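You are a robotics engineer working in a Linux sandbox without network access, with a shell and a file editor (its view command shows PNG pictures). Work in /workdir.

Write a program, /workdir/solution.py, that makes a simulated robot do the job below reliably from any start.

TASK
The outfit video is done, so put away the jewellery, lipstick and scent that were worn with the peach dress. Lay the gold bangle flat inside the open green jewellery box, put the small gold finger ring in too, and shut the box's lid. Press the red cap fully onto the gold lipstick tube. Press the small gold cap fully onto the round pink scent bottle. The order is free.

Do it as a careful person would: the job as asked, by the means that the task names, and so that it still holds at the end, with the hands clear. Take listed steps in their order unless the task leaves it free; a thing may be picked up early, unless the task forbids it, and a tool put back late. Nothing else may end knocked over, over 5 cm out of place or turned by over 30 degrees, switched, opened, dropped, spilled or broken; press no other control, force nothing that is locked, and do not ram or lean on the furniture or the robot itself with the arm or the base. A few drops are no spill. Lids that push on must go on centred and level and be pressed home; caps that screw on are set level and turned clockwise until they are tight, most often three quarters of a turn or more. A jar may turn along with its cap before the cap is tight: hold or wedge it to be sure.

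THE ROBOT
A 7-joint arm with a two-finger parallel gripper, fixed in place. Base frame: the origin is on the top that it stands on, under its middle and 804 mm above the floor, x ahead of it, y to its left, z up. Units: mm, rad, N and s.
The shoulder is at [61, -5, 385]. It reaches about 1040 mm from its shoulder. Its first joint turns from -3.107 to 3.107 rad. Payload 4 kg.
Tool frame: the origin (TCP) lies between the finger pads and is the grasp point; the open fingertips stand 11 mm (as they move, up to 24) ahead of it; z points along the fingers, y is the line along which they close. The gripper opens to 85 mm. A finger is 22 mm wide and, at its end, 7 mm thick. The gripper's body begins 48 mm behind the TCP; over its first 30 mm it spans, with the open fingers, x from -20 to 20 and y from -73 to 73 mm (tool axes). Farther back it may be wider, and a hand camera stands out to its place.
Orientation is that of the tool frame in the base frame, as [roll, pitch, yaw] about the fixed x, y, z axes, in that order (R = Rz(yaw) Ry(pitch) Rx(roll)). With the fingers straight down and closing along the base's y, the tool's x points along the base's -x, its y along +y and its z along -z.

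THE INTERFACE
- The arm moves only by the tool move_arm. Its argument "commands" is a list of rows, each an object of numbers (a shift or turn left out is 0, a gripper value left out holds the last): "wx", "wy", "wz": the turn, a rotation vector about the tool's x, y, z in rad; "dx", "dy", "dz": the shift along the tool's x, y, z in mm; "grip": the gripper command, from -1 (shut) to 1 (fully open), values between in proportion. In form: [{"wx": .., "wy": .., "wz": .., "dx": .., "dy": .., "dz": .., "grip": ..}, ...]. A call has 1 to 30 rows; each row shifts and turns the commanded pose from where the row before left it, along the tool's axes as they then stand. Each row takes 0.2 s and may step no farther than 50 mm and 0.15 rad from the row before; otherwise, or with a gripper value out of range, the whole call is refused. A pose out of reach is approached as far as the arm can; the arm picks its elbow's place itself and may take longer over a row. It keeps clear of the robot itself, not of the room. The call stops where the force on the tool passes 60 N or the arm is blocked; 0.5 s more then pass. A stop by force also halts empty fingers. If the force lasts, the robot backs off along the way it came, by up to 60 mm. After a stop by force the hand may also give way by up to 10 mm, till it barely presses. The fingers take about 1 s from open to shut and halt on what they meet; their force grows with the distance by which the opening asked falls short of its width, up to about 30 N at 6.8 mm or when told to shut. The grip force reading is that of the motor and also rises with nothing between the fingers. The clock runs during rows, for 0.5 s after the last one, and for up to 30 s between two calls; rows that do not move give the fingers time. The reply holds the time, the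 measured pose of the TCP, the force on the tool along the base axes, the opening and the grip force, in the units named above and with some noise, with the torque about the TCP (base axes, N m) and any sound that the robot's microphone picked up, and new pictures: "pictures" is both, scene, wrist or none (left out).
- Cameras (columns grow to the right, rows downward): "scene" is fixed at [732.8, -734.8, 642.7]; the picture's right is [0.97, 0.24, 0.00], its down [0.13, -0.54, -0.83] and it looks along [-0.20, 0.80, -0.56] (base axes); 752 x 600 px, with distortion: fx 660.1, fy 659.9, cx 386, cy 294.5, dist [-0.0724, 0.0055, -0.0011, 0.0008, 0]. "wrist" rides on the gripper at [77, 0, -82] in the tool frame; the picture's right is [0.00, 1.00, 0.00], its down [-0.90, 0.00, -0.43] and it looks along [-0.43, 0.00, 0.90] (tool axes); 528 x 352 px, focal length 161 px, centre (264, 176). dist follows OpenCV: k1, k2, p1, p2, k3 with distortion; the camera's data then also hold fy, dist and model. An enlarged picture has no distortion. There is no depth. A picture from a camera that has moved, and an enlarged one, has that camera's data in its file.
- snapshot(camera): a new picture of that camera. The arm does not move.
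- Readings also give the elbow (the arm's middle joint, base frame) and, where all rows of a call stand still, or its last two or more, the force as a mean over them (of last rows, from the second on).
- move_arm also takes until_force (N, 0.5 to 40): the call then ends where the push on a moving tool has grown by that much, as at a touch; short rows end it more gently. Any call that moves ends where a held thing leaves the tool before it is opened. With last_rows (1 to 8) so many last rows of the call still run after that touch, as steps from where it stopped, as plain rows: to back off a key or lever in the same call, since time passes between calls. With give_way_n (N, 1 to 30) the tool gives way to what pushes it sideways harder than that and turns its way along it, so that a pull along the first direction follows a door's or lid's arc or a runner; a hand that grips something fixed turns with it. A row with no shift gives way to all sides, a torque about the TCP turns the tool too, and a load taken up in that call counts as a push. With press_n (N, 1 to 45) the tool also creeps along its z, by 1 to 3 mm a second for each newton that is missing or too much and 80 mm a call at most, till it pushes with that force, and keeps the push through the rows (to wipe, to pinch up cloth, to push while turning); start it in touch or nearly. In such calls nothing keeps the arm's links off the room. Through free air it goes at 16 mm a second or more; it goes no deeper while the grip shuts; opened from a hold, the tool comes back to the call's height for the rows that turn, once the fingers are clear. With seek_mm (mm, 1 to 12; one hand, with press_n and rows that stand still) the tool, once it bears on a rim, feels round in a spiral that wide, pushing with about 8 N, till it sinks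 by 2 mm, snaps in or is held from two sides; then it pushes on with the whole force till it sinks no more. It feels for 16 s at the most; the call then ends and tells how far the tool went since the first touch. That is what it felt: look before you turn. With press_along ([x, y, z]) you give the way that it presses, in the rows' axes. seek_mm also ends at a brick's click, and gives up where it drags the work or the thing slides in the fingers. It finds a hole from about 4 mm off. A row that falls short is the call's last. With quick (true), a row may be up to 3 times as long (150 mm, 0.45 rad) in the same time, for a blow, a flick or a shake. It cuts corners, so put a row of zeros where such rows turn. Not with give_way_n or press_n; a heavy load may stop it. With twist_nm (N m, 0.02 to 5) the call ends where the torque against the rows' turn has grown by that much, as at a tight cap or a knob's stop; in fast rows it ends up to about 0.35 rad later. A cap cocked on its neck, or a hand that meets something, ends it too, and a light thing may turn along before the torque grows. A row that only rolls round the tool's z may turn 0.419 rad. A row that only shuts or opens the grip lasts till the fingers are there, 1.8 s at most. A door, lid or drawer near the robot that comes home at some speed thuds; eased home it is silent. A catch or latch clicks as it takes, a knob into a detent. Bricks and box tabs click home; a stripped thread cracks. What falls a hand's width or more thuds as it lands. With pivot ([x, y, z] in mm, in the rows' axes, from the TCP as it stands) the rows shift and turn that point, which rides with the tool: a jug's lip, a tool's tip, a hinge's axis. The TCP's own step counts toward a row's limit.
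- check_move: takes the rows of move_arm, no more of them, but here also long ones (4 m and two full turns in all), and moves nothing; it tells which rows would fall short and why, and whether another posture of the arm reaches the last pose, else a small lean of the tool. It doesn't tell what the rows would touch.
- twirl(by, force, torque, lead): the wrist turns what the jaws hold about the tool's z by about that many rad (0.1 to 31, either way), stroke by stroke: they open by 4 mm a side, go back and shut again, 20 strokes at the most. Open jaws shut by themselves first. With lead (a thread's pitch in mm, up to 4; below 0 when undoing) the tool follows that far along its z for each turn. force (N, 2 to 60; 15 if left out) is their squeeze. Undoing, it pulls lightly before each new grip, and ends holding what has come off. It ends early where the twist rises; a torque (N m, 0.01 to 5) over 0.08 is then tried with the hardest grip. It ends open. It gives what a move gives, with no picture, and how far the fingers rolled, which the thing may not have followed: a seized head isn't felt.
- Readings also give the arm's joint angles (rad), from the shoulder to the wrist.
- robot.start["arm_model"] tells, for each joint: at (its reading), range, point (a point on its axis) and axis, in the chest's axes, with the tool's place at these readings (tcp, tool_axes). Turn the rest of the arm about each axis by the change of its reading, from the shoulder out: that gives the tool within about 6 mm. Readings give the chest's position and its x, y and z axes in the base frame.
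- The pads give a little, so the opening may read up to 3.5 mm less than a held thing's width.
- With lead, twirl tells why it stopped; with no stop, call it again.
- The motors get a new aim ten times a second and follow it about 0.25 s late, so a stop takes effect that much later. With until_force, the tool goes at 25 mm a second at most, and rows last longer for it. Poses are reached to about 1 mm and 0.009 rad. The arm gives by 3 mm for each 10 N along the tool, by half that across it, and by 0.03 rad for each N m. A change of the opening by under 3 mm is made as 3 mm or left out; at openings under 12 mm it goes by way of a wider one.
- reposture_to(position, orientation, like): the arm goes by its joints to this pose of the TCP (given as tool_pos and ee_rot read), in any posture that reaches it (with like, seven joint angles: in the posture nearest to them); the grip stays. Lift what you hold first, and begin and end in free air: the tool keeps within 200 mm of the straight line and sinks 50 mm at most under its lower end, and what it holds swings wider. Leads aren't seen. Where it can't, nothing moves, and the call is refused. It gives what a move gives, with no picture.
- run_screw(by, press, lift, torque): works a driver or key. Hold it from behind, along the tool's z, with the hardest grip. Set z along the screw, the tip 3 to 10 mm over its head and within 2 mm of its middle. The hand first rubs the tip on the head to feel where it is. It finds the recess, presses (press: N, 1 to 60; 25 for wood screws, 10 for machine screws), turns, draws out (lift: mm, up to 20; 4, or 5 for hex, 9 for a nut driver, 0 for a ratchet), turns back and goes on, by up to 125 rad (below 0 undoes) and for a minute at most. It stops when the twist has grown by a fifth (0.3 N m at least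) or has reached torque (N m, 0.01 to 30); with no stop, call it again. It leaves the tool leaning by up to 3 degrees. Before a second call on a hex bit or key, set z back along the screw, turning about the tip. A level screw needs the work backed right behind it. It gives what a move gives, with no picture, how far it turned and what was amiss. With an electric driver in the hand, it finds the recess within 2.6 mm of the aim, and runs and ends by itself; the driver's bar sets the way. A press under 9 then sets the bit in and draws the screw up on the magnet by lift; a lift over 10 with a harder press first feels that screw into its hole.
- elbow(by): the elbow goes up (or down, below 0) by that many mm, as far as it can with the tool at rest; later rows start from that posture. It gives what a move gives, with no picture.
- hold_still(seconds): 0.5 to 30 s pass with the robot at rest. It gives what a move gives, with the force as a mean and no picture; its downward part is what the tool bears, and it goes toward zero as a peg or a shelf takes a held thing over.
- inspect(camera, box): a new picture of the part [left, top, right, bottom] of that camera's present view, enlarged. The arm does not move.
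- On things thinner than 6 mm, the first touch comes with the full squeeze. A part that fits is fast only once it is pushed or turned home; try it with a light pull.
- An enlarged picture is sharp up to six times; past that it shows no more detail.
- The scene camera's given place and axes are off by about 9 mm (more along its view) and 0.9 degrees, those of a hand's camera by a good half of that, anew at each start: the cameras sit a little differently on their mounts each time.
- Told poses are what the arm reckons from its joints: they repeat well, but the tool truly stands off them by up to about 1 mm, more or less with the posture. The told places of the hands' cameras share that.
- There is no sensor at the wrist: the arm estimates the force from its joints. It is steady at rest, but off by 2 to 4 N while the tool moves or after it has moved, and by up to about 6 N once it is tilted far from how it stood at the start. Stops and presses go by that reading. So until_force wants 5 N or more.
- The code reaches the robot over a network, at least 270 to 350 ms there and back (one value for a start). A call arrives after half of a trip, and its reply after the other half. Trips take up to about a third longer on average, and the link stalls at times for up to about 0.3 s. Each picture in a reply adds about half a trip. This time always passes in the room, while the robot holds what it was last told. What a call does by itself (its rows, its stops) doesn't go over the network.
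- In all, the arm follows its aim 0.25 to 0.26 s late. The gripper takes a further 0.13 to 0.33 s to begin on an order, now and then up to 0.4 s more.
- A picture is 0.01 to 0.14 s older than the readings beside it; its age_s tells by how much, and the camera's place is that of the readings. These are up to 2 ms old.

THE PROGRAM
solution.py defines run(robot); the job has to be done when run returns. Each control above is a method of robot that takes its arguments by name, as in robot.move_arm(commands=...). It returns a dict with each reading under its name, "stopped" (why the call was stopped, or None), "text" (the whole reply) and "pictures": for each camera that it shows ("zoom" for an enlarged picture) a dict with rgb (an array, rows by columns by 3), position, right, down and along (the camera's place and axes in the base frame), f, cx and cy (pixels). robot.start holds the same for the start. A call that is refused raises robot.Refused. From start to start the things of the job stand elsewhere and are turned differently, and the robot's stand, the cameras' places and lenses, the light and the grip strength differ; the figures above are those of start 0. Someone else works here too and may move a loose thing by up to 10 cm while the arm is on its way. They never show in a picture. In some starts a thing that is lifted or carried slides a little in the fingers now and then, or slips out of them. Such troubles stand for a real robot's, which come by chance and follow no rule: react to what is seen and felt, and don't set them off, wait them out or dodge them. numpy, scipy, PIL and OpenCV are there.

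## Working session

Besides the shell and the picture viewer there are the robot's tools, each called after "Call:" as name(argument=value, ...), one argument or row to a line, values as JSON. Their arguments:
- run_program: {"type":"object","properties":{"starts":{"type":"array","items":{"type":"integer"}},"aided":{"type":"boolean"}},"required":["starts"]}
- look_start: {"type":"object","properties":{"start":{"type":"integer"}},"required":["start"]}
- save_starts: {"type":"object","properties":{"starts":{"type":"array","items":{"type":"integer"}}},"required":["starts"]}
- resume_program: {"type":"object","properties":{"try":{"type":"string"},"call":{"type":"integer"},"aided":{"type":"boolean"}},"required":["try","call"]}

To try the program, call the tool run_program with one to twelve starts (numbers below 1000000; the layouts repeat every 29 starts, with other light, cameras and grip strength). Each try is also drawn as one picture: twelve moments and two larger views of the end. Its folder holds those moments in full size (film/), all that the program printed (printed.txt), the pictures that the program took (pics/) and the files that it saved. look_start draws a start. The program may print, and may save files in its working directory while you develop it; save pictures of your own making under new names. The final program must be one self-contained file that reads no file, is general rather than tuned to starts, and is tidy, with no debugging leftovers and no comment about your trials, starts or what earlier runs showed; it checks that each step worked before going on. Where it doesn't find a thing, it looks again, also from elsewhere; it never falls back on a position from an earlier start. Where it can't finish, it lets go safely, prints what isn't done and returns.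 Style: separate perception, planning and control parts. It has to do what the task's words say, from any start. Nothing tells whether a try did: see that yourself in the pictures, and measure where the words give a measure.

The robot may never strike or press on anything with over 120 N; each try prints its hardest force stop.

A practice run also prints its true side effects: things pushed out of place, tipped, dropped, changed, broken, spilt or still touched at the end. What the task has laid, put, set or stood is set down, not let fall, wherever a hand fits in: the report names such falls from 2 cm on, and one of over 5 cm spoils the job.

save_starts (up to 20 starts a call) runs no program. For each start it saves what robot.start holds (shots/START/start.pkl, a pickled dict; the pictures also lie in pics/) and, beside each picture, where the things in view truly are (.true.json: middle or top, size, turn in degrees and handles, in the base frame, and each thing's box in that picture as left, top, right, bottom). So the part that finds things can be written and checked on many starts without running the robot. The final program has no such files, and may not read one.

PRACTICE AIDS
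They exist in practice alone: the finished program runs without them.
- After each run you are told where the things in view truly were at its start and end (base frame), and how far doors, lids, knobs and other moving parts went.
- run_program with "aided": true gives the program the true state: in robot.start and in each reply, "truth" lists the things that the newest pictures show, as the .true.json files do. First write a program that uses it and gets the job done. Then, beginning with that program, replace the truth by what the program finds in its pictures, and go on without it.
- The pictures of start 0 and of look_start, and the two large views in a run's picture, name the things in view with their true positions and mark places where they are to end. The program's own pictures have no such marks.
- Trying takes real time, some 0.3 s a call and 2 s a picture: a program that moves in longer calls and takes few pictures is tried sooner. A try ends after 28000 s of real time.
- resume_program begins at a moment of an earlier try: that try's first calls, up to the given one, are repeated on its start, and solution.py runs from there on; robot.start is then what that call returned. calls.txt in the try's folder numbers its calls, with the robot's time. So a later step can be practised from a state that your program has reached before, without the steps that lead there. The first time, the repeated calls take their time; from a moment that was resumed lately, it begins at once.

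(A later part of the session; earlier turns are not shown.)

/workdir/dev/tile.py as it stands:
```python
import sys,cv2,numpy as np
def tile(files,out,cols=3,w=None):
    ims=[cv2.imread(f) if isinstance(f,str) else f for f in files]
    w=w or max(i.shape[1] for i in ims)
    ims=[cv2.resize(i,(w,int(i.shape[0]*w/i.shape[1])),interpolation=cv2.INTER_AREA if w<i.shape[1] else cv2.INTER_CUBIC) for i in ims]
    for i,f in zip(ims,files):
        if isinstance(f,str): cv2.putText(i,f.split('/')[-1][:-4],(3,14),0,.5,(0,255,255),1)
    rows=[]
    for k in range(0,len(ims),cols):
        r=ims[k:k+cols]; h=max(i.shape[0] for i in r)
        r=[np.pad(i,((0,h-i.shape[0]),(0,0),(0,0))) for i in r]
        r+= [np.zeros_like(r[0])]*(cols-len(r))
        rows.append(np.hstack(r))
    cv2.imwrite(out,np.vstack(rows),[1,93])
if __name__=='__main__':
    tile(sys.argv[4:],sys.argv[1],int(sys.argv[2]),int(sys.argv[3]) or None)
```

View /workdir/runs/016_start20/film.png

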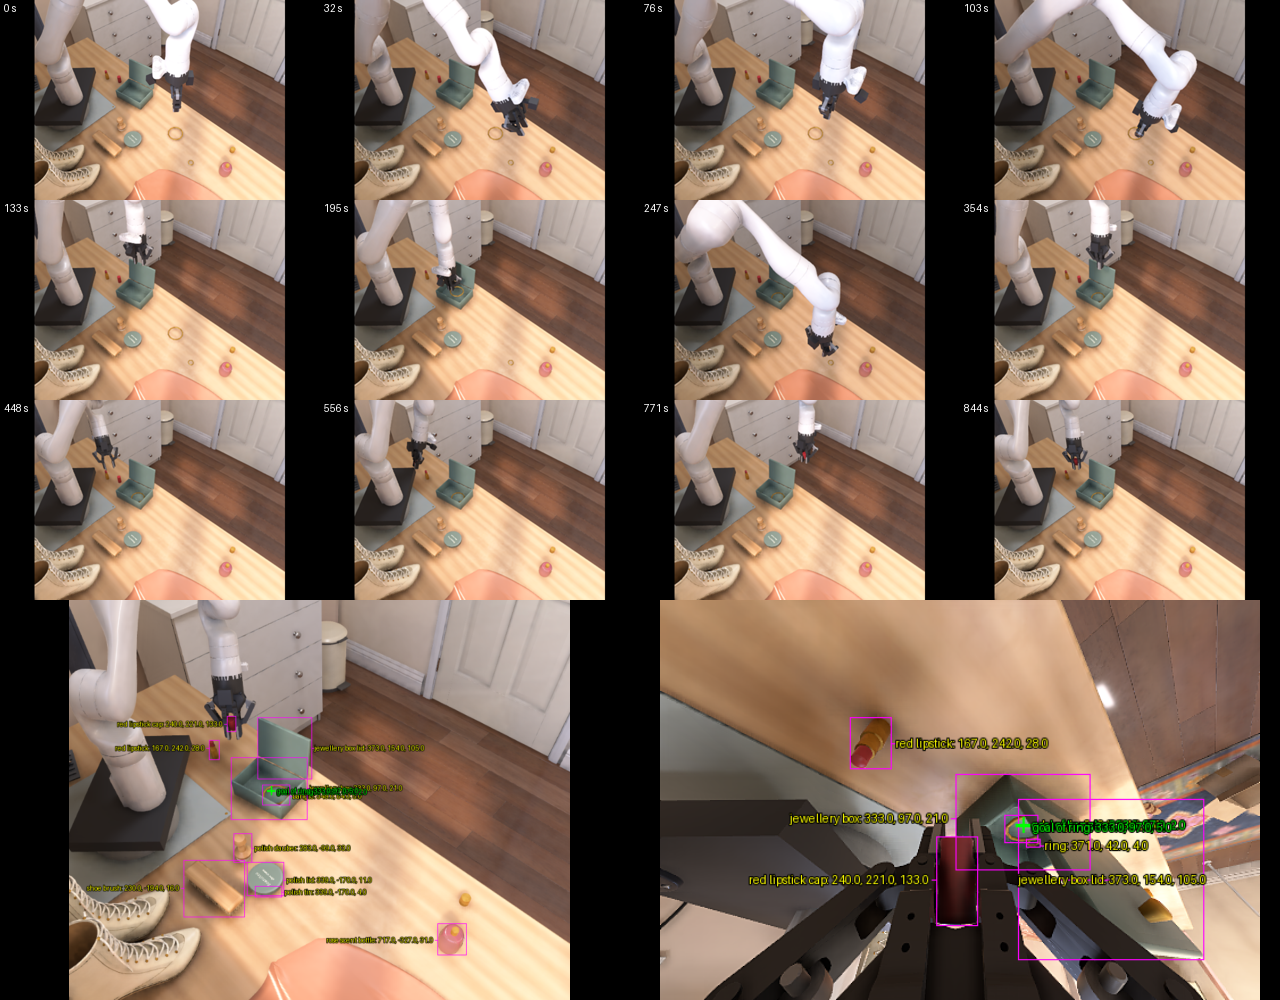

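```bash
cd /workdir; grep -n 'cap red' runs/016_start20/log.txt | head -3; L=$(grep -n '> cap red' runs/016_start20/log.txt | head -1 | cut -d: -f1); sed -n "$L,+75p" runs/016_start20/log.txt | cut -c1-230
```

```text
281:> cap red cap #194 cpu 31
321:> cap red cap #220 cpu 33
339:> cap red cap #232 cpu 33
> cap red cap #194 cpu 31
> locate lipstick #194 cpu 31
> search lipstick #194 cpu 31
   #195 t 428.6 rows 13   [177.1, 266.5, 272.3] [3.138, 0.171, 1.152] f [0.4, 0.5, -0.5] w 0.0 q [ 0.5  0.4 -0.8  2.   0.3  1.  -0.3]  
   #196 detect lipstick [(0.72, [167.0, 241.0, 27.0])]
   #197 fit lipstick 1 sup 0.97 [166.52 240.75  -3.93] moved [0.2  0.11 0.07] rot [0. 0. 0.]  ERR [-0.48 -1.25 -1.13] tilt 0
   plan plan_transfer [239.92 217.37  35.23] twist 0.51 tilt 20 span 375 
   plan plan_transfer [171.95 243.89  63.8 ] twist -0.45 tilt 20 span 361 
> measure lipstick #197 cpu 32
   #198 t 433.8 rows 14   [155.7, 275.6, 166.2] [3.138, 0.349, 0.52] f [-0.8, -0.2, 0.2] w 0.0 q [ 0.6  0.7 -0.6  2.1  0.2  0.8 -0.8]  
   #200 t 436.6 rows 7   [190.3, 215.2, 166.0] [3.14, 0.349, 0.52] f [-0.4, 0.1, 0.1] w 0.0 q [ 0.5  0.6 -0.5  2.2  0.2  0.8 -0.7]  
   #201 fit lipstick 2 sup 0.98 [166.41 240.86  -3.4 ] moved [ 0.33 -0.01  0.53] rot [0. 0. 0.]  ERR [-0.59 -1.14 -0.6 ] tilt 0
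> locate red cap #201 cpu 32
> search red cap #201 cpu 32
   #202 t 440.4 rows 12   [257.8, 232.5, 257.0] [-3.136, 0.173, 0.867] f [-1.5, -1.0, -0.6] w 0.0 q [ 0.3  0.4 -0.7  2.   0.3  1.  -0.3]  
   #203 detect red cap [(0.71, [239.0, 211.0, 16.0])]
   #204 fit red cap 1 sup 0.96 [239.88 211.07  -4.1 ] moved [ 0.22  0.07 -0.1 ] rot [0. 0. 0.]  ERR [-0.12 -0.93 -0.5 ] tilt 0
   plan plan_transfer [239.88 217.34  35.14] twist 0.51 tilt 20 span 375 
   plan plan_transfer [171.84 244.    64.33] twist -0.45 tilt 20 span 361 
> take #204 cpu 33
   #205 t 443.7 rows 1 g=-0.18  [257.6, 232.5, 256.9] [-3.136, 0.175, 0.867] f [-1.3, -1.1, -0.8] w 34.8 q [ 0.3  0.4 -0.7  2.   0.3  1.  -0.3]  
> measure red cap #205 cpu 33
   #206 t 448.2 rows 18   [202.4, 208.3, 124.9] [3.138, 0.522, 1.915] f [-1.7, 0.8, 1.2] w 34.8 q [ 0.9  0.9 -0.6  2.1  0.8  1.  -0.2]  
   #208 t 450.8 rows 6   [269.6, 231.2, 123.7] [3.141, 0.529, 1.913] f [-1.0, 0.3, 0.6] w 34.8 q [ 0.8  0.9 -0.6  2.   0.9  1.1 -0.1]  
   #209 fit red cap 2 sup 0.82 [240.35 210.9   -4.34] moved [-0.2  -0.12 -0.24] rot [0. 0. 0.]  ERR [ 0.35 -1.1  -0.74] tilt 0
   #210 t 454.0 rows 9   [239.0, 218.0, 89.2] [-3.131, 0.352, 1.569] f [-0.8, 0.3, 1.0] w 34.8 q [ 0.7  0.9 -0.5  2.1  0.8  0.8 -0.3]  
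   #211 t 455.1 rows 1   [240.8, 217.6, 89.4] [3.136, 0.344, 1.574] f [-0.6, 0.8, 1.1] w 34.8 q [ 0.7  0.9 -0.5  2.1  0.8  0.8 -0.3]  
   #212 fit red cap 1 sup 0.83 [239.94 210.79  -4.34] moved [0.01 0.16 0.  ] rot [0. 0. 0.]  ERR [-0.06 -1.21 -0.74] tilt 0
   #213 t 458.6 rows 11  F [240.5, 216.5, 34.9] [3.138, 0.351, 1.565] f [-0.8, 0.7, 0.6] w 34.8 q [ 0.7  1.  -0.4  2.1  1.   0.7 -0.4]  
   #214 t 460.3 rows 1 g=-1.00  [240.4, 216.6, 34.5] [3.138, 0.351, 1.565] f [-0.9, 0.6, 0.3] w 19.2 q [ 0.7  1.  -0.4  2.1  1.   0.7 -0.4]  
   #216 fit red cap 1 sup 0.47 [ 8.58  0.59 37.88] moved [0.   0.98 0.  ] rot [0. 0. 0.]  INHAND
   #216 fit red cap 1 sup 0.67 [ 8.26 -0.46 38.08] moved [-0.32 -0.37  0.21] rot [ 1.88  0.01 -0.7 ]  INHAND
   #217 REL red cap [ 2.51 -0.22 18.88] believed [ 1.87  0.68 19.47] tilt 0 
   #217 t 462.8 rows 3   [240.3, 217.1, 89.6] [-3.138, 0.349, 1.569] f [-1.3, 0.1, 0.5] w 19.2 q [ 0.7  0.9 -0.5  2.1  0.8  0.8 -0.3]  
   #218 REL red cap [ 2.07  0.04 17.13] believed [ 1.87  0.68 19.47] tilt 0 SLID
   #218 t 468.1 rows 21   [131.4, 222.0, 121.8] [-3.141, 0.351, 0.525] f [-0.2, -0.1, -0.4] w 19.2 q [ 0.7  0.7 -0.5  2.3  0.3  0.5 -0.8]  
   #219 t 469.1 rows 1   [131.4, 221.9, 121.9] [-3.141, 0.353, 0.525] f [-0.3, -0.3, -0.5] w 19.2 q [ 0.7  0.7 -0.5  2.3  0.3  0.5 -0.8]  
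< cap SETBACK the arm fell short
> recover #219 cpu 33
   #220 t 470.1 rows 1   [131.4, 221.9, 121.9] [-3.141, 0.353, 0.525] f [-0.2, -0.4, -0.4] w 19.2 q [ 0.7  0.7 -0.5  2.3  0.3  0.5 -0.8]  
> cap red cap #220 cpu 33
> locate lipstick #220 cpu 33
> search lipstick #220 cpu 33
   #221 t 473.9 rows 14   [176.3, 265.9, 273.9] [3.138, 0.173, 1.152] f [-1.3, -0.2, -1.4] w 19.2 q [ 0.5  0.4 -0.8  2.   0.3  1.  -0.3]  
   #222 detect lipstick [(0.72, [167.0, 240.0, 27.0])]
   #223 fit lipstick 1 sup 0.96 [166.48 240.63  -3.82] moved [0.01 0.12 0.18] rot [0. 0. 0.]  ERR [-0.52 -1.37 -1.02] tilt 0
> measure lipstick #223 cpu 33
   #224 t 478.7 rows 14   [154.9, 276.1, 165.6] [3.14, 0.346, 0.519] f [-0.5, 0.1, 0.3] w 19.2 q [ 0.6  0.7 -0.6  2.1  0.2  0.8 -0.8]  
   #226 REL red cap [ 1.38  0.14 14.62] believed [ 1.87  0.68 19.47] tilt 1 SLID
   #226 t 481.4 rows 7   [190.1, 216.1, 167.2] [3.131, 0.351, 0.517] f [-0.4, 0.4, -0.5] w 19.2 q [ 0.5  0.6 -0.6  2.2  0.2  0.8 -0.7]  
   #227 fit lipstick 2 sup 0.97 [166.43 240.74  -3.42] moved [ 0.39 -0.01  0.4 ] rot [0. 0. 0.]  ERR [-0.57 -1.26 -0.62] tilt 0
   #228 t 484.6 rows 8   [131.3, 221.6, 122.5] [3.138, 0.347, 0.518] f [0.3, -0.3, -0.7] w 19.2 q [ 0.7  0.7 -0.5  2.3  0.3  0.5 -0.9]  
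   #229 t 485.7 rows 1   [131.4, 221.5, 122.7] [3.14, 0.347, 0.518] f [0.1, -0.1, -0.5] w 19.2 q [ 0.7  0.7 -0.5  2.3  0.3  0.5 -0.9]  
< cap SETBACK the arm fell short
> recover #229 cpu 33
   #230 t 486.7 rows 1   [131.4, 221.5, 122.7] [3.14, 0.347, 0.518] f [0.2, -0.2, -0.8] w 19.2 q [ 0.7  0.7 -0.5  2.3  0.3  0.5 -0.9]  
   #231 t 488.6 rows 5   [131.3, 222.0, 340.1] [3.136, 0.349, 0.517] f [0.0, -0.5, -0.4] w 19.2 q [ 0.4  0.2 -0.8  2.  -0.1  1.3 -0.6]  
   #232 t 492.1 rows reposture_to   [207.0, 456.6, 359.9] [3.14, 0.0, 1.262] f [0.1, -0.4, 0.1] w 19.2 q [ 1.2  0.4 -0.   1.4  0.   1.3 -0. ]  
> cap red cap #232 cpu 33
> locate lipstick #232 cpu 33
> search lipstick #232 cpu 33
   #233 REL red cap [ 1.2  -0.32 12.38] believed [ 1.87  0.68 19.47] tilt 10 SLID
   #233 t 495.2 rows 11   [175.7, 266.8, 272.4] [-3.142, 0.178, 1.15] f [-0.2, -0.4, 0.5] w 18.9 q [ 1.1  0.3 -0.   2.   0.   1.  -0. ]  
   #234 detect lipstick [(0.72, [166.0, 241.0, 27.0])]
   #235 fit lipstick 1 sup 0.96 [166.55 240.78  -4.05] moved [-0.17 -0.03 -0.05] rot [0. 0. 0.]  ERR [-0.45 -1.22 -1.25] tilt 0
> measure lipstick #235 cpu 34
   #236 t 499.8 rows 13   [155.6, 276.7, 166.6] [-3.142, 0.344, 0.52] f [0.4, -0.4, -0.8] w 18.9 q [ 1.1  0.6  0.1  2.1 -0.3  0.8 -0.3]  
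   #238 t 502.6 rows 7   [190.4, 216.1, 165.8] [3.135, 0.349, 0.52] f [-1.0, 0.5, 0.7] w 18.9 q [ 0.9  0.6  0.1  2.2 -0.2  0.8 -0.2]  
   #239 fit lipstick 2 sup 0.98 [166.61 240.86  -3.73] moved [0.06 0.07 0.32] rot [0. 0. 0.]  ERR [-0.39 -1.14 -0.93] tilt 0
   #240 REL red cap [ 1.8  -0.23  9.25] believed [ 1.87  0.68 19.47] tilt 3 SLID
   #240 t 505.7 rows 8   [130.4, 221.6, 122.3] [3.135, 0.354, 0.515] f [-0.6, -0.6, 0.9] w 18.9 q [ 1.   0.6  0.   2.3 -0.3  0.6 -0.2]  
   #241 t 506.7 rows 1   [130.6, 221.7, 122.5] [3.136, 0.354, 0.515] f [-0.6, -0.9, 0.6] w 18.9 q [ 1.   0.6  0.   2.3 -0.3  0.6 -0.2]  
< cap SETBACK the arm fell short
> recover #241 cpu 34
   #242 t 507.8 rows 1   [130.6, 221.7, 122.5] [3.134, 0.355, 0.515] f [-0.4, -0.7, 0.6] w 18.9 q [ 1.   0.6  0.   2.3 -0.3  0.6 -0.2]  
> cap red cap #242 cpu 34
```

```bash
cd /workdir; grep -vE '^   #[0-9]+ t ' runs/016_start5/log.txt | cut -c1-200 | awk '/> stow bangle/{f=1} f' | grep -vE '^> (search|locate)|detect' | sed -n '1,125p'
```

```text
> stow bangle #52 cpu 10
   #55 fit jewellery box 1 sup 0.89 [615.05  23.56  -3.3 ] moved [-3.11  3.23  1.15] rot [ 0.    0.   -5.03] lid 99.9 ERR [-1.95 -1.44  0.7 ] tilt 0
   plan plan_transfer [ 632.77 -252.31   19.68] twist -0.63 tilt 0 span 628 
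   plan plan_transfer [597.68  31.31  26.84] twist -2.24 tilt 0 span 541 
> measure jewellery box #55 cpu 12
   #60 fit jewellery box 2 sup 0.81 [615.58  23.53  -3.67] moved [ 0.52 -0.02 -0.37] rot [0.   0.   0.04] lid 99.9 ERR [-1.42 -1.47  0.33] tilt 0
   #64 fit bangle 1 sup 0.92 [ 660.81 -236.09   -4.58] moved [-0.05  0.07 -0.13] rot [0. 0. 0.]  ERR [-1.19 -1.09 -0.78] tilt 0
   plan plan_transfer [ 632.92 -252.19   19.55] twist -0.63 tilt 0 span 628 
   plan plan_transfer [598.2   31.28  26.47] twist -2.24 tilt 0 span 541 
> take #64 cpu 13
> measure bangle #65 cpu 13
   #69 fit bangle 2 sup 0.89 [ 660.84 -236.02   -4.5 ] moved [-0.11 -0.37  0.08] rot [0. 0. 0.]  ERR [-1.16 -1.02 -0.7 ] tilt 0
   #71 fit bangle 1 sup 0.81 [ 660.85 -235.83   -4.5 ] moved [-0.25  0.04  0.  ] rot [0. 0. 0.]  ERR [-1.15 -0.83 -0.7 ] tilt 0
   #75 fit bangle 1 sup 0.62 [ -1.68 -31.6   24.39] moved [0.   1.24 0.  ] rot [0. 0. 0.]  INHAND
   #75 fit bangle 1 sup 0.75 [ -1.11 -31.57  24.47] moved [0.56 0.05 0.07] rot [ 0.4   0.   -0.14]  INHAND
   #76 REL bangle [ -0.51 -32.47  21.08] believed [ -1.67 -31.61  21.59] tilt 0 
   #78 fit jewellery box 1 sup 0.23 [615.42  22.71  -3.67] moved [ 6.42 -9.92  0.  ] rot [ 0.    0.   -1.13] lid 100.0 ERR [-1.58 -2.29  0.33] tilt 0
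< stow SETBACK the jewellery box is not where it was
> recover #78 cpu 14
> stow bangle #79 cpu 14
   #83 fit jewellery box 1 sup 0.85 [615.18  23.73  -3.45] moved [-3.37  4.66  1.  ] rot [ 0.    0.   -5.04] lid 99.9 ERR [-1.82 -1.27  0.55] tilt 0
> measure jewellery box #83 cpu 15
   #85 REL bangle [ -1.57 -31.45  22.65] believed [ -1.67 -31.61  21.59] tilt 4 SLID
   #88 fit jewellery box 2 sup 0.81 [615.61  23.38  -3.69] moved [ 0.42 -0.35 -0.24] rot [0.   0.   0.07] lid 99.9 ERR [-1.39 -1.62  0.31] tilt 0
> set_down #89 cpu 15
   #90 REL bangle [ -2.11 -31.15  19.61] believed [ -1.67 -31.61  21.59] tilt 1 SLID
> measure bangle #93 cpu 15
   #97 fit bangle 2 sup 0.91 [623.32  11.56   1.77] moved [ 0.21  0.39 -0.54] rot [0. 0. 0.]  ERR [-0.68 -1.44 -0.43] tilt 0
> stow ring #97 cpu 16
   #101 fit jewellery box 1 sup 0.86 [615.32  23.79  -3.43] moved [-2.83  3.43  1.02] rot [ 0.    0.   -5.04] lid 99.8 ERR [-1.68 -1.21  0.57] tilt 0
   plan plan_transfer [ 679.18 -130.4    19.56] twist -0.58 tilt 0 span 635 
   plan plan_transfer [623.32  11.56  26.58] twist -2.46 tilt 0 span 566 
> measure jewellery box #101 cpu 17
   #106 fit jewellery box 2 sup 0.81 [615.26  23.3   -3.41] moved [-0.05 -0.49  0.02] rot [0.   0.   0.01] lid 100.1 ERR [-1.74 -1.7   0.59] tilt 0
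   #110 fit ring 1 sup 0.99 [ 679.47 -130.11   -4.88] moved [-0.19  0.03 -0.42] rot [0. 0. 0.]  ERR [-0.53 -1.11 -0.98] tilt 0
   plan plan_transfer [ 679.47 -130.11   19.14] twist -0.84 tilt 0 span 635 
   plan plan_transfer [623.32  11.56  26.6 ] twist -2.46 tilt 0 span 566 
> take #110 cpu 17
> measure ring #111 cpu 17
   #115 fit ring 2 sup 0.99 [ 679.19 -129.98   -5.22] moved [ 0.1  -0.15 -0.34] rot [0. 0. 0.]  ERR [-0.81 -0.98 -1.32] tilt 0
   #117 fit ring 1 sup 1.00 [ 678.92 -129.45   -5.22] moved [-0.12 -0.02  0.  ] rot [0. 0. 0.]  ERR [-1.08 -0.45 -1.32] tilt 0
   #121 fit ring 1 sup 0.95 [-1.91 -0.16 24.76] moved [0.   0.09 0.  ] rot [0. 0. 0.]  INHAND
   #121 fit ring 1 sup 0.99 [-2.26 -0.16 24.74] moved [-0.33  0.   -0.03] rot [ 0.14 -0.64 -0.77]  INHAND
   #122 REL ring [-1.81 -1.44 21.5 ] believed [-1.91 -0.16 22.86] tilt 0 
   #124 REL ring [-17.98 -16.5  108.07] believed [-1.91 -0.16 22.86] tilt 0 SLID
< stow SETBACK the arm stopped: stopped in row 13: the held thing left the tool; the commanded pose is now the measured one
> recover #124 cpu 18
> stow ring #125 cpu 18
   #128 interpret (array([578.2 , -95.69,  -3.34]), 'axis', array([-0.  , -0.01,  1.  ]), 'ERR [-0.8  -0.69 -1.34] tilt 0')
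   #132 interpret (array([578.95, -96.13,  -1.58]), 'axis', array([-0.01,  0.01,  1.  ]), 'ERR [-0.05 -1.13  0.42] tilt 0')
   #135 fit jewellery box 1 sup 0.85 [615.32  23.52  -3.54] moved [-2.53  3.92  0.91] rot [ 0.    0.   -5.06] lid 99.9 ERR [-1.68 -1.48  0.46] tilt 0
   plan plan_transfer [578.67 -95.93  20.53] twist 0.96 tilt 1 span 526 
   plan plan_transfer [623.32  11.56  26.47] twist -2.47 tilt 0 span 566 
> measure jewellery box #135 cpu 20
   #140 fit jewellery box 2 sup 0.81 [615.51  23.39  -3.37] moved [ 0.19 -0.12  0.17] rot [0.   0.   0.05] lid 100.0 ERR [-1.49 -1.61  0.63] tilt 0
   #144 interpret (array([578.2 , -95.9 ,  -3.45]), 'axis', array([ 0.  , -0.02,  1.  ]), 'ERR [-0.8  -0.9  -1.45] tilt 0')
   #148 interpret (array([578.86, -95.81,  -1.82]), 'axis', array([-0.01,  0.  ,  1.  ]), 'ERR [-0.14 -0.81  0.18] tilt 0')
   plan plan_transfer [578.65 -95.7   20.29] twist 0.97 tilt 1 span 527 
   plan plan_transfer [623.32  11.56  26.64] twist -2.46 tilt nan span 566 
> take #148 cpu 22
> measure ring #149 cpu 22
   #153 fit ring 2 sup 0.97 [578.84 -95.89  -4.12] moved [-0.2  -0.21 -0.41] rot [0. 0. 0.]  ERR [-0.17 -0.88 -0.22] tilt 0
   #155 fit ring 1 sup 0.95 [579.06 -95.69  -4.12] moved [-0.06 -0.3   0.  ] rot [0. 0. 0.]  ERR [ 0.05 -0.68 -0.22] tilt 0
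   #159 fit ring 1 sup 0.54 [ 0.11 -0.23 24.17] moved [0.   1.84 0.  ] rot [0. 0. 0.]  INHAND
   #159 fit ring 1 sup 0.82 [ 0.2  -0.21 24.8 ] moved [0.1  0.05 0.62] rot [ 0.53 -0.48  0.12]  INHAND
   #160 REL ring [ 2.42  0.22 21.79] believed [ 0.12 -0.23 22.27] tilt 1 
   #161 REL ring [  1.3  -29.37 107.49] believed [ 0.12 -0.23 22.27] tilt 0 SLID
< stow SETBACK the arm stopped: stopped in row 6: the held thing left the tool; the commanded pose is now the measured one
> recover #161 cpu 24
> stow ring #164 cpu 24
   #167 interpret (array([537.91, -61.78,  -2.93]), 'axis', array([-0.01, -0.01,  1.  ]), 'ERR [-1.09 -1.78 -0.93] tilt 0')
   #171 interpret (array([538.11, -61.75,  -2.21]), 'axis', array([-0.  ,  0.01,  1.  ]), 'ERR [-0.89 -1.75 -0.21] tilt 0')
   #175 fit jewellery box 1 sup 0.89 [615.02  23.58  -3.29] moved [-3.51  3.74  1.16] rot [ 0.    0.   -5.03] lid 99.9 ERR [-1.98 -1.42  0.71] tilt 0
   plan plan_transfer [538.1  -61.57  19.9 ] twist 0.91 tilt 0 span 485 
   plan plan_transfer [623.32  11.56  26.72] twist -2.46 tilt 0 span 566 
> measure jewellery box #175 cpu 27
   #180 fit jewellery box 2 sup 0.80 [615.47  23.33  -3.46] moved [ 0.45 -0.25 -0.17] rot [0.   0.   0.04] lid 100.0 ERR [-1.53 -1.67  0.54] tilt 0
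   #183 interpret (array([537.82, -61.6 ,  -3.27]), 'axis', array([-0.01, -0.02,  1.  ]), 'ERR [-1.18 -1.6  -1.27] tilt 0')
   #187 interpret (array([538.03, -61.35,  -2.28]), 'axis', array([-0.,  0.,  1.]), 'ERR [-0.97 -1.35 -0.28] tilt 0')
   plan plan_transfer [538.03 -61.29  19.83] twist 0.65 tilt 0 span 485 
   plan plan_transfer [623.32  11.56  26.55] twist -2.46 tilt 0 span 566 
> take #187 cpu 29
> measure ring #188 cpu 29
   #192 fit ring 2 sup 0.99 [538.16 -61.52  -4.38] moved [ 0.02  0.02 -0.19] rot [0. 0. 0.]  ERR [-0.84 -1.52 -0.48] tilt 0
   #194 fit ring 1 sup 1.00 [538.23 -61.83  -4.38] moved [-0.01 -0.17  0.  ] rot [0. 0. 0.]  ERR [-0.77 -1.82 -0.48] tilt 0
   #198 fit ring 1 sup 0.34 [ 0.19  0.08 24.24] moved [0.  1.2 0. ] rot [0. 0. 0.]  INHAND
   #198 fit ring 1 sup 0.85 [-1.09 -0.18 24.7 ] moved [-1.26 -0.26  0.46] rot [ 0.13 -0.56  0.09]  INHAND
   #199 REL ring [ 0.88  0.51 22.  ] believed [ 0.19  0.09 22.34] tilt 0 
   #200 REL ring [-0.77 -1.13 21.8 ] believed [ 0.19  0.09 22.34] tilt 1 SLID
   #202 fit jewellery box 1 sup 0.56 [614.55  24.55  -3.46] moved [7.12 9.99 0.  ] rot [ 0.    0.   -0.09] lid 99.2 ERR [-2.45 -0.45  0.54] tilt 0
< stow SETBACK the jewellery box is not where it was
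> recover #202 cpu 30
   #204 REL ring [-0.97  0.82 22.01] believed [ 0.19  0.09 22.34] tilt 0 SLID
   #205 REL ring [ 0.37 -0.41 21.3 ] believed [ 0.19  0.09 22.34] tilt 0 SLID
> stow ring #205 cpu 30
   #208 fit jewellery box 1 sup 0.87 [615.13  23.55  -3.4 ] moved [-3.24  3.72  1.05] rot [ 0.    0.   -5.03] lid 99.9 ERR [-1.87 -1.45  0.6 ] tilt 0
> measure jewellery box #208 cpu 31
   #209 REL ring [-1.92  0.35 21.72] believed [ 0.19  0.09 22.34] tilt 4 SLID
   #213 fit jewellery box 2 sup 0.79 [615.53  23.3   -3.4 ] moved [ 0.4  -0.25 -0.  ] rot [0.   0.   0.03] lid 100.0 ERR [-1.47 -1.7   0.6 ] tilt 0
> set_down #214 cpu 31
< set_down SETBACK the ring did not come down where it should
< stow SETBACK the ring did not come down where it should
> recover #215 cpu 31
   #216 REL ring [-0.92 11.73 91.66] believed [ 0.19  0.09 22.34] tilt 180 SLID
> stow ring #216 cpu 31
   #217 REL ring [-18.13 -57.61 317.96] believed [ 0.19  0.09 22.34] tilt 180 SLID
   #218 REL ring [-32.46  -2.82 371.49] believed [ 0.19  0.09 22.34] tilt 180 SLID
   #220 fit jewellery box 1 sup 0.86 [615.14  23.55  -3.33] moved [-3.74  3.96  1.12] rot [ 0.    0.   -4.99] lid 99.9 ERR [-1.86 -1.45  0.67] tilt 0
> measure jewellery box #220 cpu 32
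   #221 REL ring [-13.38  13.3  242.12] believed [ 0.19  0.09 22.34] tilt 180 SLID
   #222 REL ring [ 24.03  28.05 229.47] believed [ 0.19  0.09 22.34] tilt 180 SLID
   #224 REL ring [ 25.56 -42.31 231.44] believed [ 0.19  0.09 22.34] tilt 180 SLID
   #225 fit jewellery box 2 sup 0.82 [615.52  23.23  -3.45] moved [ 0.38 -0.32 -0.12] rot [ 0.    0.   -0.05] lid 100.0 ERR [-1.48 -1.77  0.55] tilt 0
   #226 REL ring [-0.1  13.79 70.55] believed [ 0.19  0.09 22.34] tilt 180 SLID
> set_down #226 cpu 32
   #227 REL ring [-1.04 11.79 71.65] believed [ 0.19  0.09 22.34] tilt 180 SLID
   #229 REL ring [-0.89 13.37 25.22] believed [ 0.19  0.09 22.34] tilt 180 SLID
< set_down SETBACK the ring did not come down where it should
< stow SETBACK the ring did not come down where it should
> recover #229 cpu 32
> stow ring #230 cpu 32
   #233 interpret (array([613.64,  21.16,  -0.41]), 'axis', array([ 0.03, -0.01,  1.  ]), 'ERR [-2.36 -1.84 -4.41] tilt 180')
   #238 interpret (array([615.5 ,  21.2 ,   4.26]), 'axis', array([-0.02, -0.  ,  1.  ]), 'ERR [-0.5  -1.8   0.26] tilt 180')
   #241 fit jewellery box 1 sup 0.87 [615.15  23.7   -3.62] moved [-3.19  3.57  0.84] rot [ 0.    0.   -5.07] lid 99.9 ERR [-1.85 -1.3   0.38] tilt 0
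< stow SETBACK the hand cannot take the ring as it lies
```

```bash
cd /workdir; grep -E 'REL|SETBACK|INHAND|press|> (stow|cap|shut)' runs/016_start14/log.txt | cut -c1-200; echo; grep -E 'REL red' runs/016_start20/log.txt | cut -c1-150 | head -40
```

```text
> stow bangle #55 cpu 7
   #79 fit bangle 1 sup 0.18 [ 7.77 31.44 23.75] moved [0.   1.43 0.  ] rot [0. 0. 0.]  INHAND
   #79 fit bangle 1 sup 0.82 [ 4.65 31.58 25.24] moved [-3.11  0.12  1.49] rot [-0.39 -0.09 -0.05]  INHAND
   #80 REL bangle [ 5.02 31.77 22.82] believed [ 6.98 31.44 21.06] tilt 1 
   #83 REL bangle [ 5.63 31.67 25.66] believed [ 6.98 31.44 21.06] tilt 4 SLID
   #85 fit bangle 1 sup 0.62 [ 5.61 31.64 28.46] moved [0.86 0.13 3.25] rot [ 1.28  1.92 -0.13]  INHAND
   #87 REL bangle [ 4.46 31.78 23.09] believed [ 7.79 31.59 24.2 ] tilt 1 SLID
> stow ring #96 cpu 15
   #117 fit ring 1 sup 0.75 [-1.33 -0.52 23.57] moved [ 0.   -2.01  0.  ] rot [0. 0. 0.]  INHAND
   #117 fit ring 1 sup 0.82 [-0.99 -0.59 22.8 ] moved [ 0.34 -0.05 -0.77] rot [ 0.61  0.22 -0.04]  INHAND
   #118 REL ring [ 1.45  0.55 20.51] believed [-1.33 -0.53 21.67] tilt 3 
   #121 REL ring [-0.56 -0.1  20.3 ] believed [-1.33 -0.53 21.67] tilt 10 SLID
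   #123 fit ring 1 sup 0.61 [-3.51 -0.57 25.  ] moved [-2.48  0.04  2.2 ] rot [ 0.48 -1.04 -0.17]  INHAND
> shut_lid #132 cpu 22
> cap red cap #158 cpu 23
   #180 fit red cap 1 sup 0.68 [ 6.3  -0.28 40.2 ] moved [0.   0.55 0.  ] rot [0. 0. 0.]  INHAND
   #180 fit red cap 1 sup 0.77 [ 6.93 -0.31 38.83] moved [ 1.16  0.29 -1.55] rot [ 0.87 -1.64 -0.28]  INHAND
   #181 REL red cap [-0.13 -0.17 22.94] believed [-0.31 -0.38 21.75] tilt 0 
   #185 fit red cap 1 sup 0.82 [ 6.8  -0.4  38.81] moved [ 0.2  -0.06 -0.12] rot [ 0.05 -0.99 -0.04]  INHAND
> press #186 cpu 24
< press home
> cap gold cap #200 cpu 24
   #225 fit gold cap 1 sup 0.88 [-6.21 -0.43 31.29] moved [0.   0.49 0.  ] rot [0. 0. 0.]  INHAND
   #225 fit gold cap 1 sup 0.89 [-6.63 -0.44 32.25] moved [-0.71 -0.03  0.86] rot [-0.11  1.73 -0.06]  INHAND
   #226 REL gold cap [-3.29 -0.03 22.52] believed [-2.66 -0.46 21.67] tilt 0 
   #230 fit gold cap 1 sup 0.90 [-6.93 -0.43 32.59] moved [-0.31 -0.01  0.33] rot [-0.09  0.08 -0.04]  INHAND
> press #232 cpu 25
< press home

   #217 REL red cap [ 2.51 -0.22 18.88] believed [ 1.87  0.68 19.47] tilt 0 
   #218 REL red cap [ 2.07  0.04 17.13] believed [ 1.87  0.68 19.47] tilt 0 SLID
   #226 REL red cap [ 1.38  0.14 14.62] believed [ 1.87  0.68 19.47] tilt 1 SLID
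   #233 REL red cap [ 1.2  -0.32 12.38] believed [ 1.87  0.68 19.47] tilt 10 SLID
   #240 REL red cap [ 1.8  -0.23  9.25] believed [ 1.87  0.68 19.47] tilt 3 SLID
   #250 REL red cap [ 2.21 -0.41  7.49] believed [ 1.87  0.68 19.47] tilt 5 SLID
   #256 REL red cap [ 1.72 -0.14  4.8 ] believed [ 1.87  0.68 19.47] tilt 7 SLID
   #273 REL red cap [ 2.27 -0.    1.53] believed [ 1.87  0.68 19.47] tilt 3 SLID
   #278 REL red cap [ 2.94 -0.48 -1.83] believed [ 1.87  0.68 19.47] tilt 6 SLID
   #283 REL red cap [ 3.42 -0.36 -3.65] believed [ 1.87  0.68 19.47] tilt 5 SLID
   #298 REL red cap [ 2.59  0.67 -5.19] believed [ 1.87  0.68 19.47] tilt 4 SLID
   #305 REL red cap [ 2.64  0.15 -7.32] believed [ 1.87  0.68 19.47] tilt 15 SLID
   #306 REL red cap [ 2.67 -0.   -9.37] believed [ 1.87  0.68 19.47] tilt 1 SLID
   #321 REL red cap [  2.09  -0.13 -11.08] believed [ 1.87  0.68 19.47] tilt 25 SLID
   #328 REL red cap [  1.54   0.21 -13.1 ] believed [ 1.87  0.68 19.47] tilt 4 SLID
   #341 REL red cap [  0.54  -0.63 -14.81] believed [ 1.87  0.68 19.47] tilt 47 SLID
   #354 REL red cap [ -0.69   0.28 -18.01] believed [ 1.87  0.68 19.47] tilt 28 SLID
```

```bash
cd /workdir; awk '/#119 t/{f=1} /#126 t/{f=0} f' runs/016_start5/log.txt | cut -c1-260;  awk '/#157 t/{f=1} /#163 t/{f=0} f' runs/016_start5/log.txt | cut -c1-260; awk '/#196 t/{f=1} /#217 t/{f=0} f' runs/016_start5/log.txt | cut -c1-230
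```

```text
   #119 t 245.3 rows 1 g=-1.00  [680.0, -130.9, 19.3] [3.142, 0.0, -1.052] f [-0.2, -0.8, 9.4] w 24.7 q [-0.2  1.2 -0.1  1.1  0.1  0.9 -0.9]  
   #121 fit ring 1 sup 0.95 [-1.91 -0.16 24.76] moved [0.   0.09 0.  ] rot [0. 0. 0.]  INHAND
   #121 fit ring 1 sup 0.99 [-2.26 -0.16 24.74] moved [-0.33  0.   -0.03] rot [ 0.14 -0.64 -0.77]  INHAND
   #122 REL ring [-1.81 -1.44 21.5 ] believed [-1.91 -0.16 22.86] tilt 0 
   #122 t 247.6 rows 1   [677.7, -129.3, 32.5] [3.14, 0.002, -1.052] f [1.6, 0.8, 4.5] w 24.7 q [-0.2  1.2 -0.1  1.1  0.1  0.9 -0.9]  
   #123 t 248.6 rows 1   [680.7, -129.6, 39.1] [-3.142, 0.0, -1.044] f [1.1, -0.4, 3.8] w 24.7 q [-0.2  1.2 -0.1  1.1  0.1  0.9 -0.9]  
   #124 REL ring [-17.98 -16.5  108.07] believed [-1.91 -0.16 22.86] tilt 0 SLID
   #124 t 252.4 rows 30   [563.4, -113.6, 106.1] [3.142, -0.002, -1.519] f [1.3, 0.1, 2.8] w 0.0 q [-0.2  0.9  0.   1.6 -0.   0.7 -1.3] thud stopped in row 13: the held thing left the tool; the commanded pose is now the measured one
< stow SETBACK the arm stopped: stopped in row 13: the held thing left the tool; the commanded pose is now the measured one
> recover #124 cpu 18
   #125 t 253.5 rows 1   [563.4, -113.9, 106.1] [3.14, -0.002, -1.517] f [1.3, 0.6, 2.5] w 0.0 q [-0.2  0.9  0.   1.6 -0.   0.7 -1.3]  
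> stow ring #125 cpu 18
> locate ring #125 cpu 18
> search ring #125 cpu 18
   #157 t 326.2 rows 1 g=-1.00  [579.1, -96.4, 20.1] [3.131, -0.007, 0.785] f [0.1, 3.6, 5.7] w 22.0 q [-0.5  1.1 -0.5  1.6  0.8  0.7  0.3]  
   #159 fit ring 1 sup 0.54 [ 0.11 -0.23 24.17] moved [0.   1.84 0.  ] rot [0. 0. 0.]  INHAND
   #159 fit ring 1 sup 0.82 [ 0.2  -0.21 24.8 ] moved [0.1  0.05 0.62] rot [ 0.53 -0.48  0.12]  INHAND
   #160 REL ring [ 2.42  0.22 21.79] believed [ 0.12 -0.23 22.27] tilt 1 
   #160 t 328.4 rows 1   [578.0, -95.3, 36.8] [3.129, 0.004, 0.785] f [3.0, -0.1, 2.6] w 22.0 q [-0.5  1.1 -0.5  1.6  0.8  0.7  0.4]  
   #161 REL ring [  1.3  -29.37 107.49] believed [ 0.12 -0.23 22.27] tilt 0 SLID
   #161 t 331.4 rows 30   [551.6, -85.3, 105.8] [3.131, 0.0, 0.508] f [-0.2, 0.9, 3.1] w 0.0 q [-0.5  0.9 -0.5  1.7  0.7  0.7  0.1] thud stopped in row 6: the held thing left the tool; the commanded pose is now the measured one
< stow SETBACK the arm stopped: stopped in row 6: the held thing left the tool; the commanded pose is now the measured one
> recover #161 cpu 24
   #162 t 332.5 rows 1   [551.7, -85.1, 105.8] [3.133, 0.0, 0.509] f [0.2, 0.3, 2.6] w 0.0 q [-0.5  0.9 -0.5  1.7  0.7  0.7  0.1]  
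   #196 t 408.2 rows 1 g=-1.00  [537.9, -61.3, 19.8] [3.136, 0.004, 0.527] f [-0.3, 1.5, 4.5] w 22.4 q [-0.2  1.  -0.2  1.7  0.3  0.4  0.4]  
   #198 fit ring 1 sup 0.34 [ 0.19  0.08 24.24] moved [0.  1.2 0. ] rot [0. 0. 0.]  INHAND
   #198 fit ring 1 sup 0.85 [-1.09 -0.18 24.7 ] moved [-1.26 -0.26  0.46] rot [ 0.13 -0.56  0.09]  INHAND
   #199 REL ring [ 0.88  0.51 22.  ] believed [ 0.19  0.09 22.34] tilt 0 
   #199 t 410.3 rows 1   [538.0, -61.9, 37.0] [3.138, 0.003, 0.522] f [0.4, 2.4, 2.7] w 22.4 q [-0.2  1.  -0.2  1.7  0.3  0.5  0.4]  
   #200 REL ring [-0.77 -1.13 21.8 ] believed [ 0.19  0.09 22.34] tilt 1 SLID
   #200 t 417.7 rows 30   [457.9, 40.1, 105.8] [3.141, 0.005, -1.548] f [1.3, 1.5, 2.4] w 22.4 q [ 0.3  0.7  0.3  2.  -0.5  0.5 -1.2]  
   #201 t 421.1 rows 13   [531.8, 88.8, 75.3] [3.136, 0.003, -2.435] f [0.4, -0.2, 3.2] w 22.4 q [ 0.5  0.9  0.6  1.8 -0.8  0.7 -2. ]  
   #202 fit jewellery box 1 sup 0.56 [614.55  24.55  -3.46] moved [7.12 9.99 0.  ] rot [ 0.    0.   -0.09] lid 99.2 ERR [-2.45 -0.45  0.54] tilt 0
< stow SETBACK the jewellery box is not where it was
> recover #202 cpu 30
   #203 t 422.9 rows 2   [531.4, 88.9, 99.3] [3.135, 0.003, -2.433] f [0.6, 2.4, 3.2] w 22.4 q [ 0.6  0.9  0.6  1.8 -0.7  0.7 -2. ]  
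   #204 REL ring [-0.97  0.82 22.01] believed [ 0.19  0.09 22.34] tilt 0 SLID
   #204 t 425.0 rows 6   [530.8, 88.6, 341.0] [3.136, 0.004, -2.442] f [1.4, 1.8, 3.7] w 22.4 q [ 0.7  0.5  0.8  1.5 -0.4  1.3 -2.2]  
   #205 REL ring [ 0.37 -0.41 21.3 ] believed [ 0.19  0.09 22.34] tilt 0 SLID
   #205 t 432.5 rows reposture_to   [531.7, 88.6, 360.3] [3.138, 0.0, 0.185] f [-0.3, 0.7, 1.9] w 22.4 q [ 0.2  0.4  0.   1.4 -0.   1.3  0. ]  
> stow ring #205 cpu 30
> locate jewellery box #205 cpu 30
> search jewellery box #205 cpu 30
   #206 t 436.2 rows 14   [456.7, 12.3, 340.0] [-3.14, -0.522, 0.045] f [2.0, 0.2, 1.1] w 22.4 q [ 0.1 -0.   0.1  2.3 -0.   0.4  0.1]  
   #207 detect jewellery box [(0.78, [619.0, 20.0, 32.0]), (0.52, [697.0, 87.0, 32.0])]
   #208 fit jewellery box 1 sup 0.87 [615.13  23.55  -3.4 ] moved [-3.24  3.72  1.05] rot [ 0.    0.   -5.03] lid 99.9 ERR [-1.87 -1.45  0.6 ] tilt 0
> measure jewellery box #208 cpu 31
   #209 REL ring [-1.92  0.35 21.72] believed [ 0.19  0.09 22.34] tilt 4 SLID
   #209 t 445.4 rows 30   [631.0, 15.3, 247.8] [3.14, -0.061, -2.145] f [3.2, 0.2, 2.5] w 22.4 q [ 0.3  0.8  0.4  1.2 -0.3  1.2 -2. ]  
   #210 t 447.2 rows 5   [656.0, 15.5, 235.3] [3.134, 0.005, -2.442] f [2.1, 1.2, 3.0] w 22.4 q [ 0.2  0.8  0.5  1.2 -0.4  1.2 -2.2]  
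   #212 t 449.7 rows 6   [609.2, 69.2, 235.8] [3.138, -0.003, -2.441] f [3.0, 2.8, 2.1] w 22.0 q [ 0.4  0.8  0.5  1.4 -0.4  1.1 -2.3]  
   #213 fit jewellery box 2 sup 0.79 [615.53  23.3   -3.4 ] moved [ 0.4  -0.25 -0.  ] rot [0.   0.   0.03] lid 100.0 ERR [-1.47 -1.7   0.6 ] tilt 0
   #214 t 452.8 rows 8   [624.3, 11.9, 74.2] [-3.142, 0.005, -2.442] f [0.9, 0.6, 4.9] w 22.0 q [ 0.2  1.   0.4  1.4 -0.5  0.8 -2.1]  
> set_down #214 cpu 31
   #215 t 455.8 rows 11  F [623.6, 11.6, 25.5] [3.138, 0.002, -2.436] f [-1.5, 1.4, 9.7] w 22.0 q [ 0.2  1.1  0.4  1.4 -0.5  0.7 -2.1]  
< set_down SETBACK the ring did not come down where it should
< stow SETBACK the ring did not come down where it should
> recover #215 cpu 31
   #216 REL ring [-0.92 11.73 91.66] believed [ 0.19  0.09 22.34] tilt 180 SLID
   #216 t 457.4 rows 4   [623.0, 12.0, 95.6] [3.137, 0.003, -2.433] f [-0.3, -0.3, 2.0] w 0.0 q [ 0.2  1.   0.4  1.4 -0.4  0.8 -2.1]  stopped in row 4: the held thing left the tool; the commanded pose is now the measured one
> stow ring #216 cpu 31
> locate jewellery box #216 cpu 31
> search jewellery box #216 cpu 31
   #217 REL ring [-18.13 -57.61 317.96] believed [ 0.19  0.09 22.34] tilt 180 SLID
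```

```bash
cd /workdir; grep -hE ' F \[' runs/016_start*/log.txt | cut -c1-250 | sed -e 's/q \[[^]]*\]//' | head -40; grep -n '^215\|^ *215' runs/016_start5/calls.txt | head; sed -n '212,217p' runs/016_start5/calls.txt | cut -c1-300
```

```text
   #76 t 164.3 rows 5  F [774.1, -324.2, 22.4] [-3.141, 0.279, 2.098] f [-1.3, 1.4, 5.1] w 22.4   
   #87 t 192.1 rows 11  F [608.3, -85.1, 28.6] [-3.136, 0.277, 0.958] f [2.2, 0.7, 2.2] w 6.0   stopped in row 11: the force on the tool changed by as much as was asked; the commanded pose now lies on the row's l
   #114 t 238.9 rows 5  F [620.2, -317.9, 19.0] [-3.141, -0.002, -1.824] f [-0.5, 0.5, 3.9] w 38.0   
   #125 t 267.4 rows 12  F [630.3, -100.9, 26.2] [3.139, -0.002, 0.962] f [0.2, 0.8, 0.3] w 22.0   stopped in row 12: the force on the tool changed by as much as was asked; the commanded pose now lies on the row'
   #147 t 307.7 rows 10  F [556.8, -174.7, 152.0] [-3.14, 0.447, -2.194] f [1.7, -0.5, 1.2] w 31.6   
   #152 t 322.5 rows 7  F [637.3, -63.6, 87.4] [3.142, 0.009, -2.189] f [1.6, 1.5, 4.3] w 14.4  thud stopped in row 7: the force on the tool changed by as much as was asked; the commanded pose now lies on the row
   #177 t 370.6 rows 11  F [242.9, 219.6, 37.5] [-3.138, 0.346, 1.311] f [0.0, 1.6, 0.4] w 35.2   
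   #221 t 437.7 rows 8  F [766.0, -236.0, 30.2] [3.135, -0.352, 0.265] f [1.3, 2.1, 0.6] w 37.2   
   #74 t 161.3 rows 5  F [530.3, -169.0, 19.9] [-3.14, 0.002, 0.002] f [-1.2, 0.5, 2.0] w 21.9   stopped in row 5: the force on the tool changed by as much as was asked; the commanded pose now lies on the row's l
   #91 t 199.0 rows 11  F [320.2, 95.0, 26.3] [-3.141, 0.002, -1.916] f [0.2, 0.5, 2.0] w 8.4   stopped in row 11: the force on the tool changed by as much as was asked; the commanded pose now lies on the row's l
   #118 t 254.4 rows 5  F [584.7, -281.4, 18.6] [3.142, 0.0, 0.785] f [-0.3, 0.3, 1.0] w 38.1   stopped in row 5: the force on the tool changed by as much as was asked; the commanded pose now lies on the row's li
   #213 t 458.6 rows 11  F [240.5, 216.5, 34.9] [3.138, 0.351, 1.565] f [-0.8, 0.7, 0.6] w 34.8   
   #299 t 619.4 rows 8  F [239.4, 216.5, 27.3] [3.133, 0.349, 1.569] f [-1.9, 0.0, 0.5] w 18.9   
   #308 t 650.9 rows 8  F [239.2, 215.3, 27.7] [3.136, 0.347, 1.569] f [-0.9, -0.3, 1.4] w 18.4   
   #319 t 684.4 rows 8  F [240.0, 215.1, 27.5] [3.135, 0.353, 1.567] f [-0.3, 1.5, 1.3] w 18.4   
   #329 t 716.9 rows 8  F [239.9, 215.7, 27.2] [3.133, 0.347, 1.558] f [0.5, 0.3, 1.2] w 18.4   
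   #338 t 748.2 rows 8  F [239.9, 216.9, 26.8] [3.135, 0.345, 1.564] f [-0.6, 0.4, 0.5] w 18.4   
   #347 t 779.5 rows 8  F [240.2, 215.9, 27.2] [3.135, 0.351, 1.571] f [0.3, 1.0, 2.3] w 18.4   
   #356 t 810.7 rows 8  F [239.8, 216.0, 28.0] [3.137, 0.347, 1.562] f [-1.0, 0.2, 1.0] w 18.4   
   #365 t 841.9 rows 8  F [240.0, 216.5, 27.4] [3.135, 0.351, 1.564] f [-1.1, -0.1, 1.3] w 18.4   
   #72 t 150.6 rows 5  F [633.6, -252.1, 19.3] [3.141, 0.0, -1.042] f [0.3, 1.1, 4.2] w 22.0   stopped in row 5: the force on the tool changed by as much as was asked; the commanded pose now lies on the row's lin
   #90 t 189.7 rows 12  F [597.3, 29.2, 25.6] [-3.141, -0.003, -2.182] f [1.7, -0.3, 3.3] w 8.4   stopped in row 12: the force on the tool changed by as much as was asked; the commanded pose now lies on the row's
   #118 t 243.7 rows 5  F [679.3, -129.9, 17.8] [3.142, 0.002, -1.052] f [0.1, -0.2, 6.6] w 38.4   
   #156 t 324.6 rows 5  F [579.6, -95.7, 18.6] [3.131, -0.007, 0.784] f [1.3, 2.1, 4.5] w 38.0   stopped in row 5: the force on the tool changed by as much as was asked; the commanded pose now lies on the row's l
   #195 t 406.5 rows 5  F [537.6, -61.5, 18.5] [3.141, 0.007, 0.527] f [0.6, 1.1, 2.7] w 38.0   stopped in row 5: the force on the tool changed by as much as was asked; the commanded pose now lies on the row's li
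   #215 t 455.8 rows 11  F [623.6, 11.6, 25.5] [3.138, 0.002, -2.436] f [-1.5, 1.4, 9.7] w 22.0   
   #229 t 488.3 rows 12  F [624.0, 11.2, 29.2] [3.14, -0.001, -2.44] f [1.3, 1.9, 2.7] w 0.0   stopped in row 12: the force on the tool changed by as much as was asked; the commanded pose now lies on the row's li
   #286 t 621.3 rows 11  F [315.5, 212.2, 34.6] [-3.141, 0.262, 0.258] f [0.6, 0.6, 0.6] w 35.0   
   #383 t 738.1 rows 8  F [834.0, -232.3, 27.1] [3.14, -0.436, -0.265] f [-0.5, 0.8, 1.6] w 37.2   
215:215 455.8 s move_arm
212 449.7 s move_arm
213 450.1 s inspect
214 452.8 s move_arm
215 455.8 s move_arm
216 457.4 s move_arm
217 464.3 s move_arm
```

```bash
cd /workdir; grep TRUTH runs/016_start*/log.txt | cut -c1-170 | head -20; grep -n 'fit jewellery box 1' runs/016_start14/log.txt | cut -c1-200; python dev/tile.py /tmp/t.png 3 520 runs/016_start20/o080_* runs/016_start20/o125_* runs/016_start5/o078_* runs/016_start5/o202_* runs/016_start14/o084_* runs/016_start14/o122_*
```

```text
runs/016_start14/log.txt:   #77 TRUTH bangle [800.0, -308.0, -1.0] (#76) -> [803.0, -310.0, -1.0] tilt 0
runs/016_start14/log.txt:   #127 TRUTH ring [630.0, -101.0, 7.0] (#126) -> [630.0, -101.0, 4.0] tilt 0
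14:   #10 fit jewellery box 1 sup 0.91 [616.97 -82.96  -5.65] moved [ 4.64 -0.29 -5.65] rot [ 0.    0.   -5.19] lid 100.6 ERR [ 0.97  8.04 -1.65] tilt 0
73:   #58 fit jewellery box 1 sup 0.94 [619.41 -90.74  -7.42] moved [ 2.71  0.38 -4.36] rot [ 0.    0.   -5.49] lid 101.2 ERR [ 3.41  0.26 -3.42] tilt 0
109:   #84 fit jewellery box 1 sup 0.77 [617.34 -90.75  -2.56] moved [ 1.05 -2.59  0.  ] rot [ 0.   0.  -0.2] lid 99.2 ERR [1.34 0.25 1.44] tilt 0
129:   #99 fit jewellery box 1 sup 0.96 [619.35 -90.82  -7.24] moved [ 3.81  1.62 -4.18] rot [ 0.    0.   -5.51] lid 101.0 ERR [ 3.35  0.18 -3.24] tilt 0
161:   #122 fit jewellery box 1 sup 0.57 [616.4  -91.76  -2.89] moved [-0.34 -1.83  0.  ] rot [0.  0.  0.9] lid 100.8 ERR [ 0.4  -0.76  1.11] tilt 0
179:   #135 fit jewellery box 1 sup 0.94 [619.62 -90.69  -7.29] moved [ 4.25  0.9  -4.23] rot [ 0.    0.   -5.49] lid 101.1 ERR [ 3.62  0.31 -3.29] tilt 0
```

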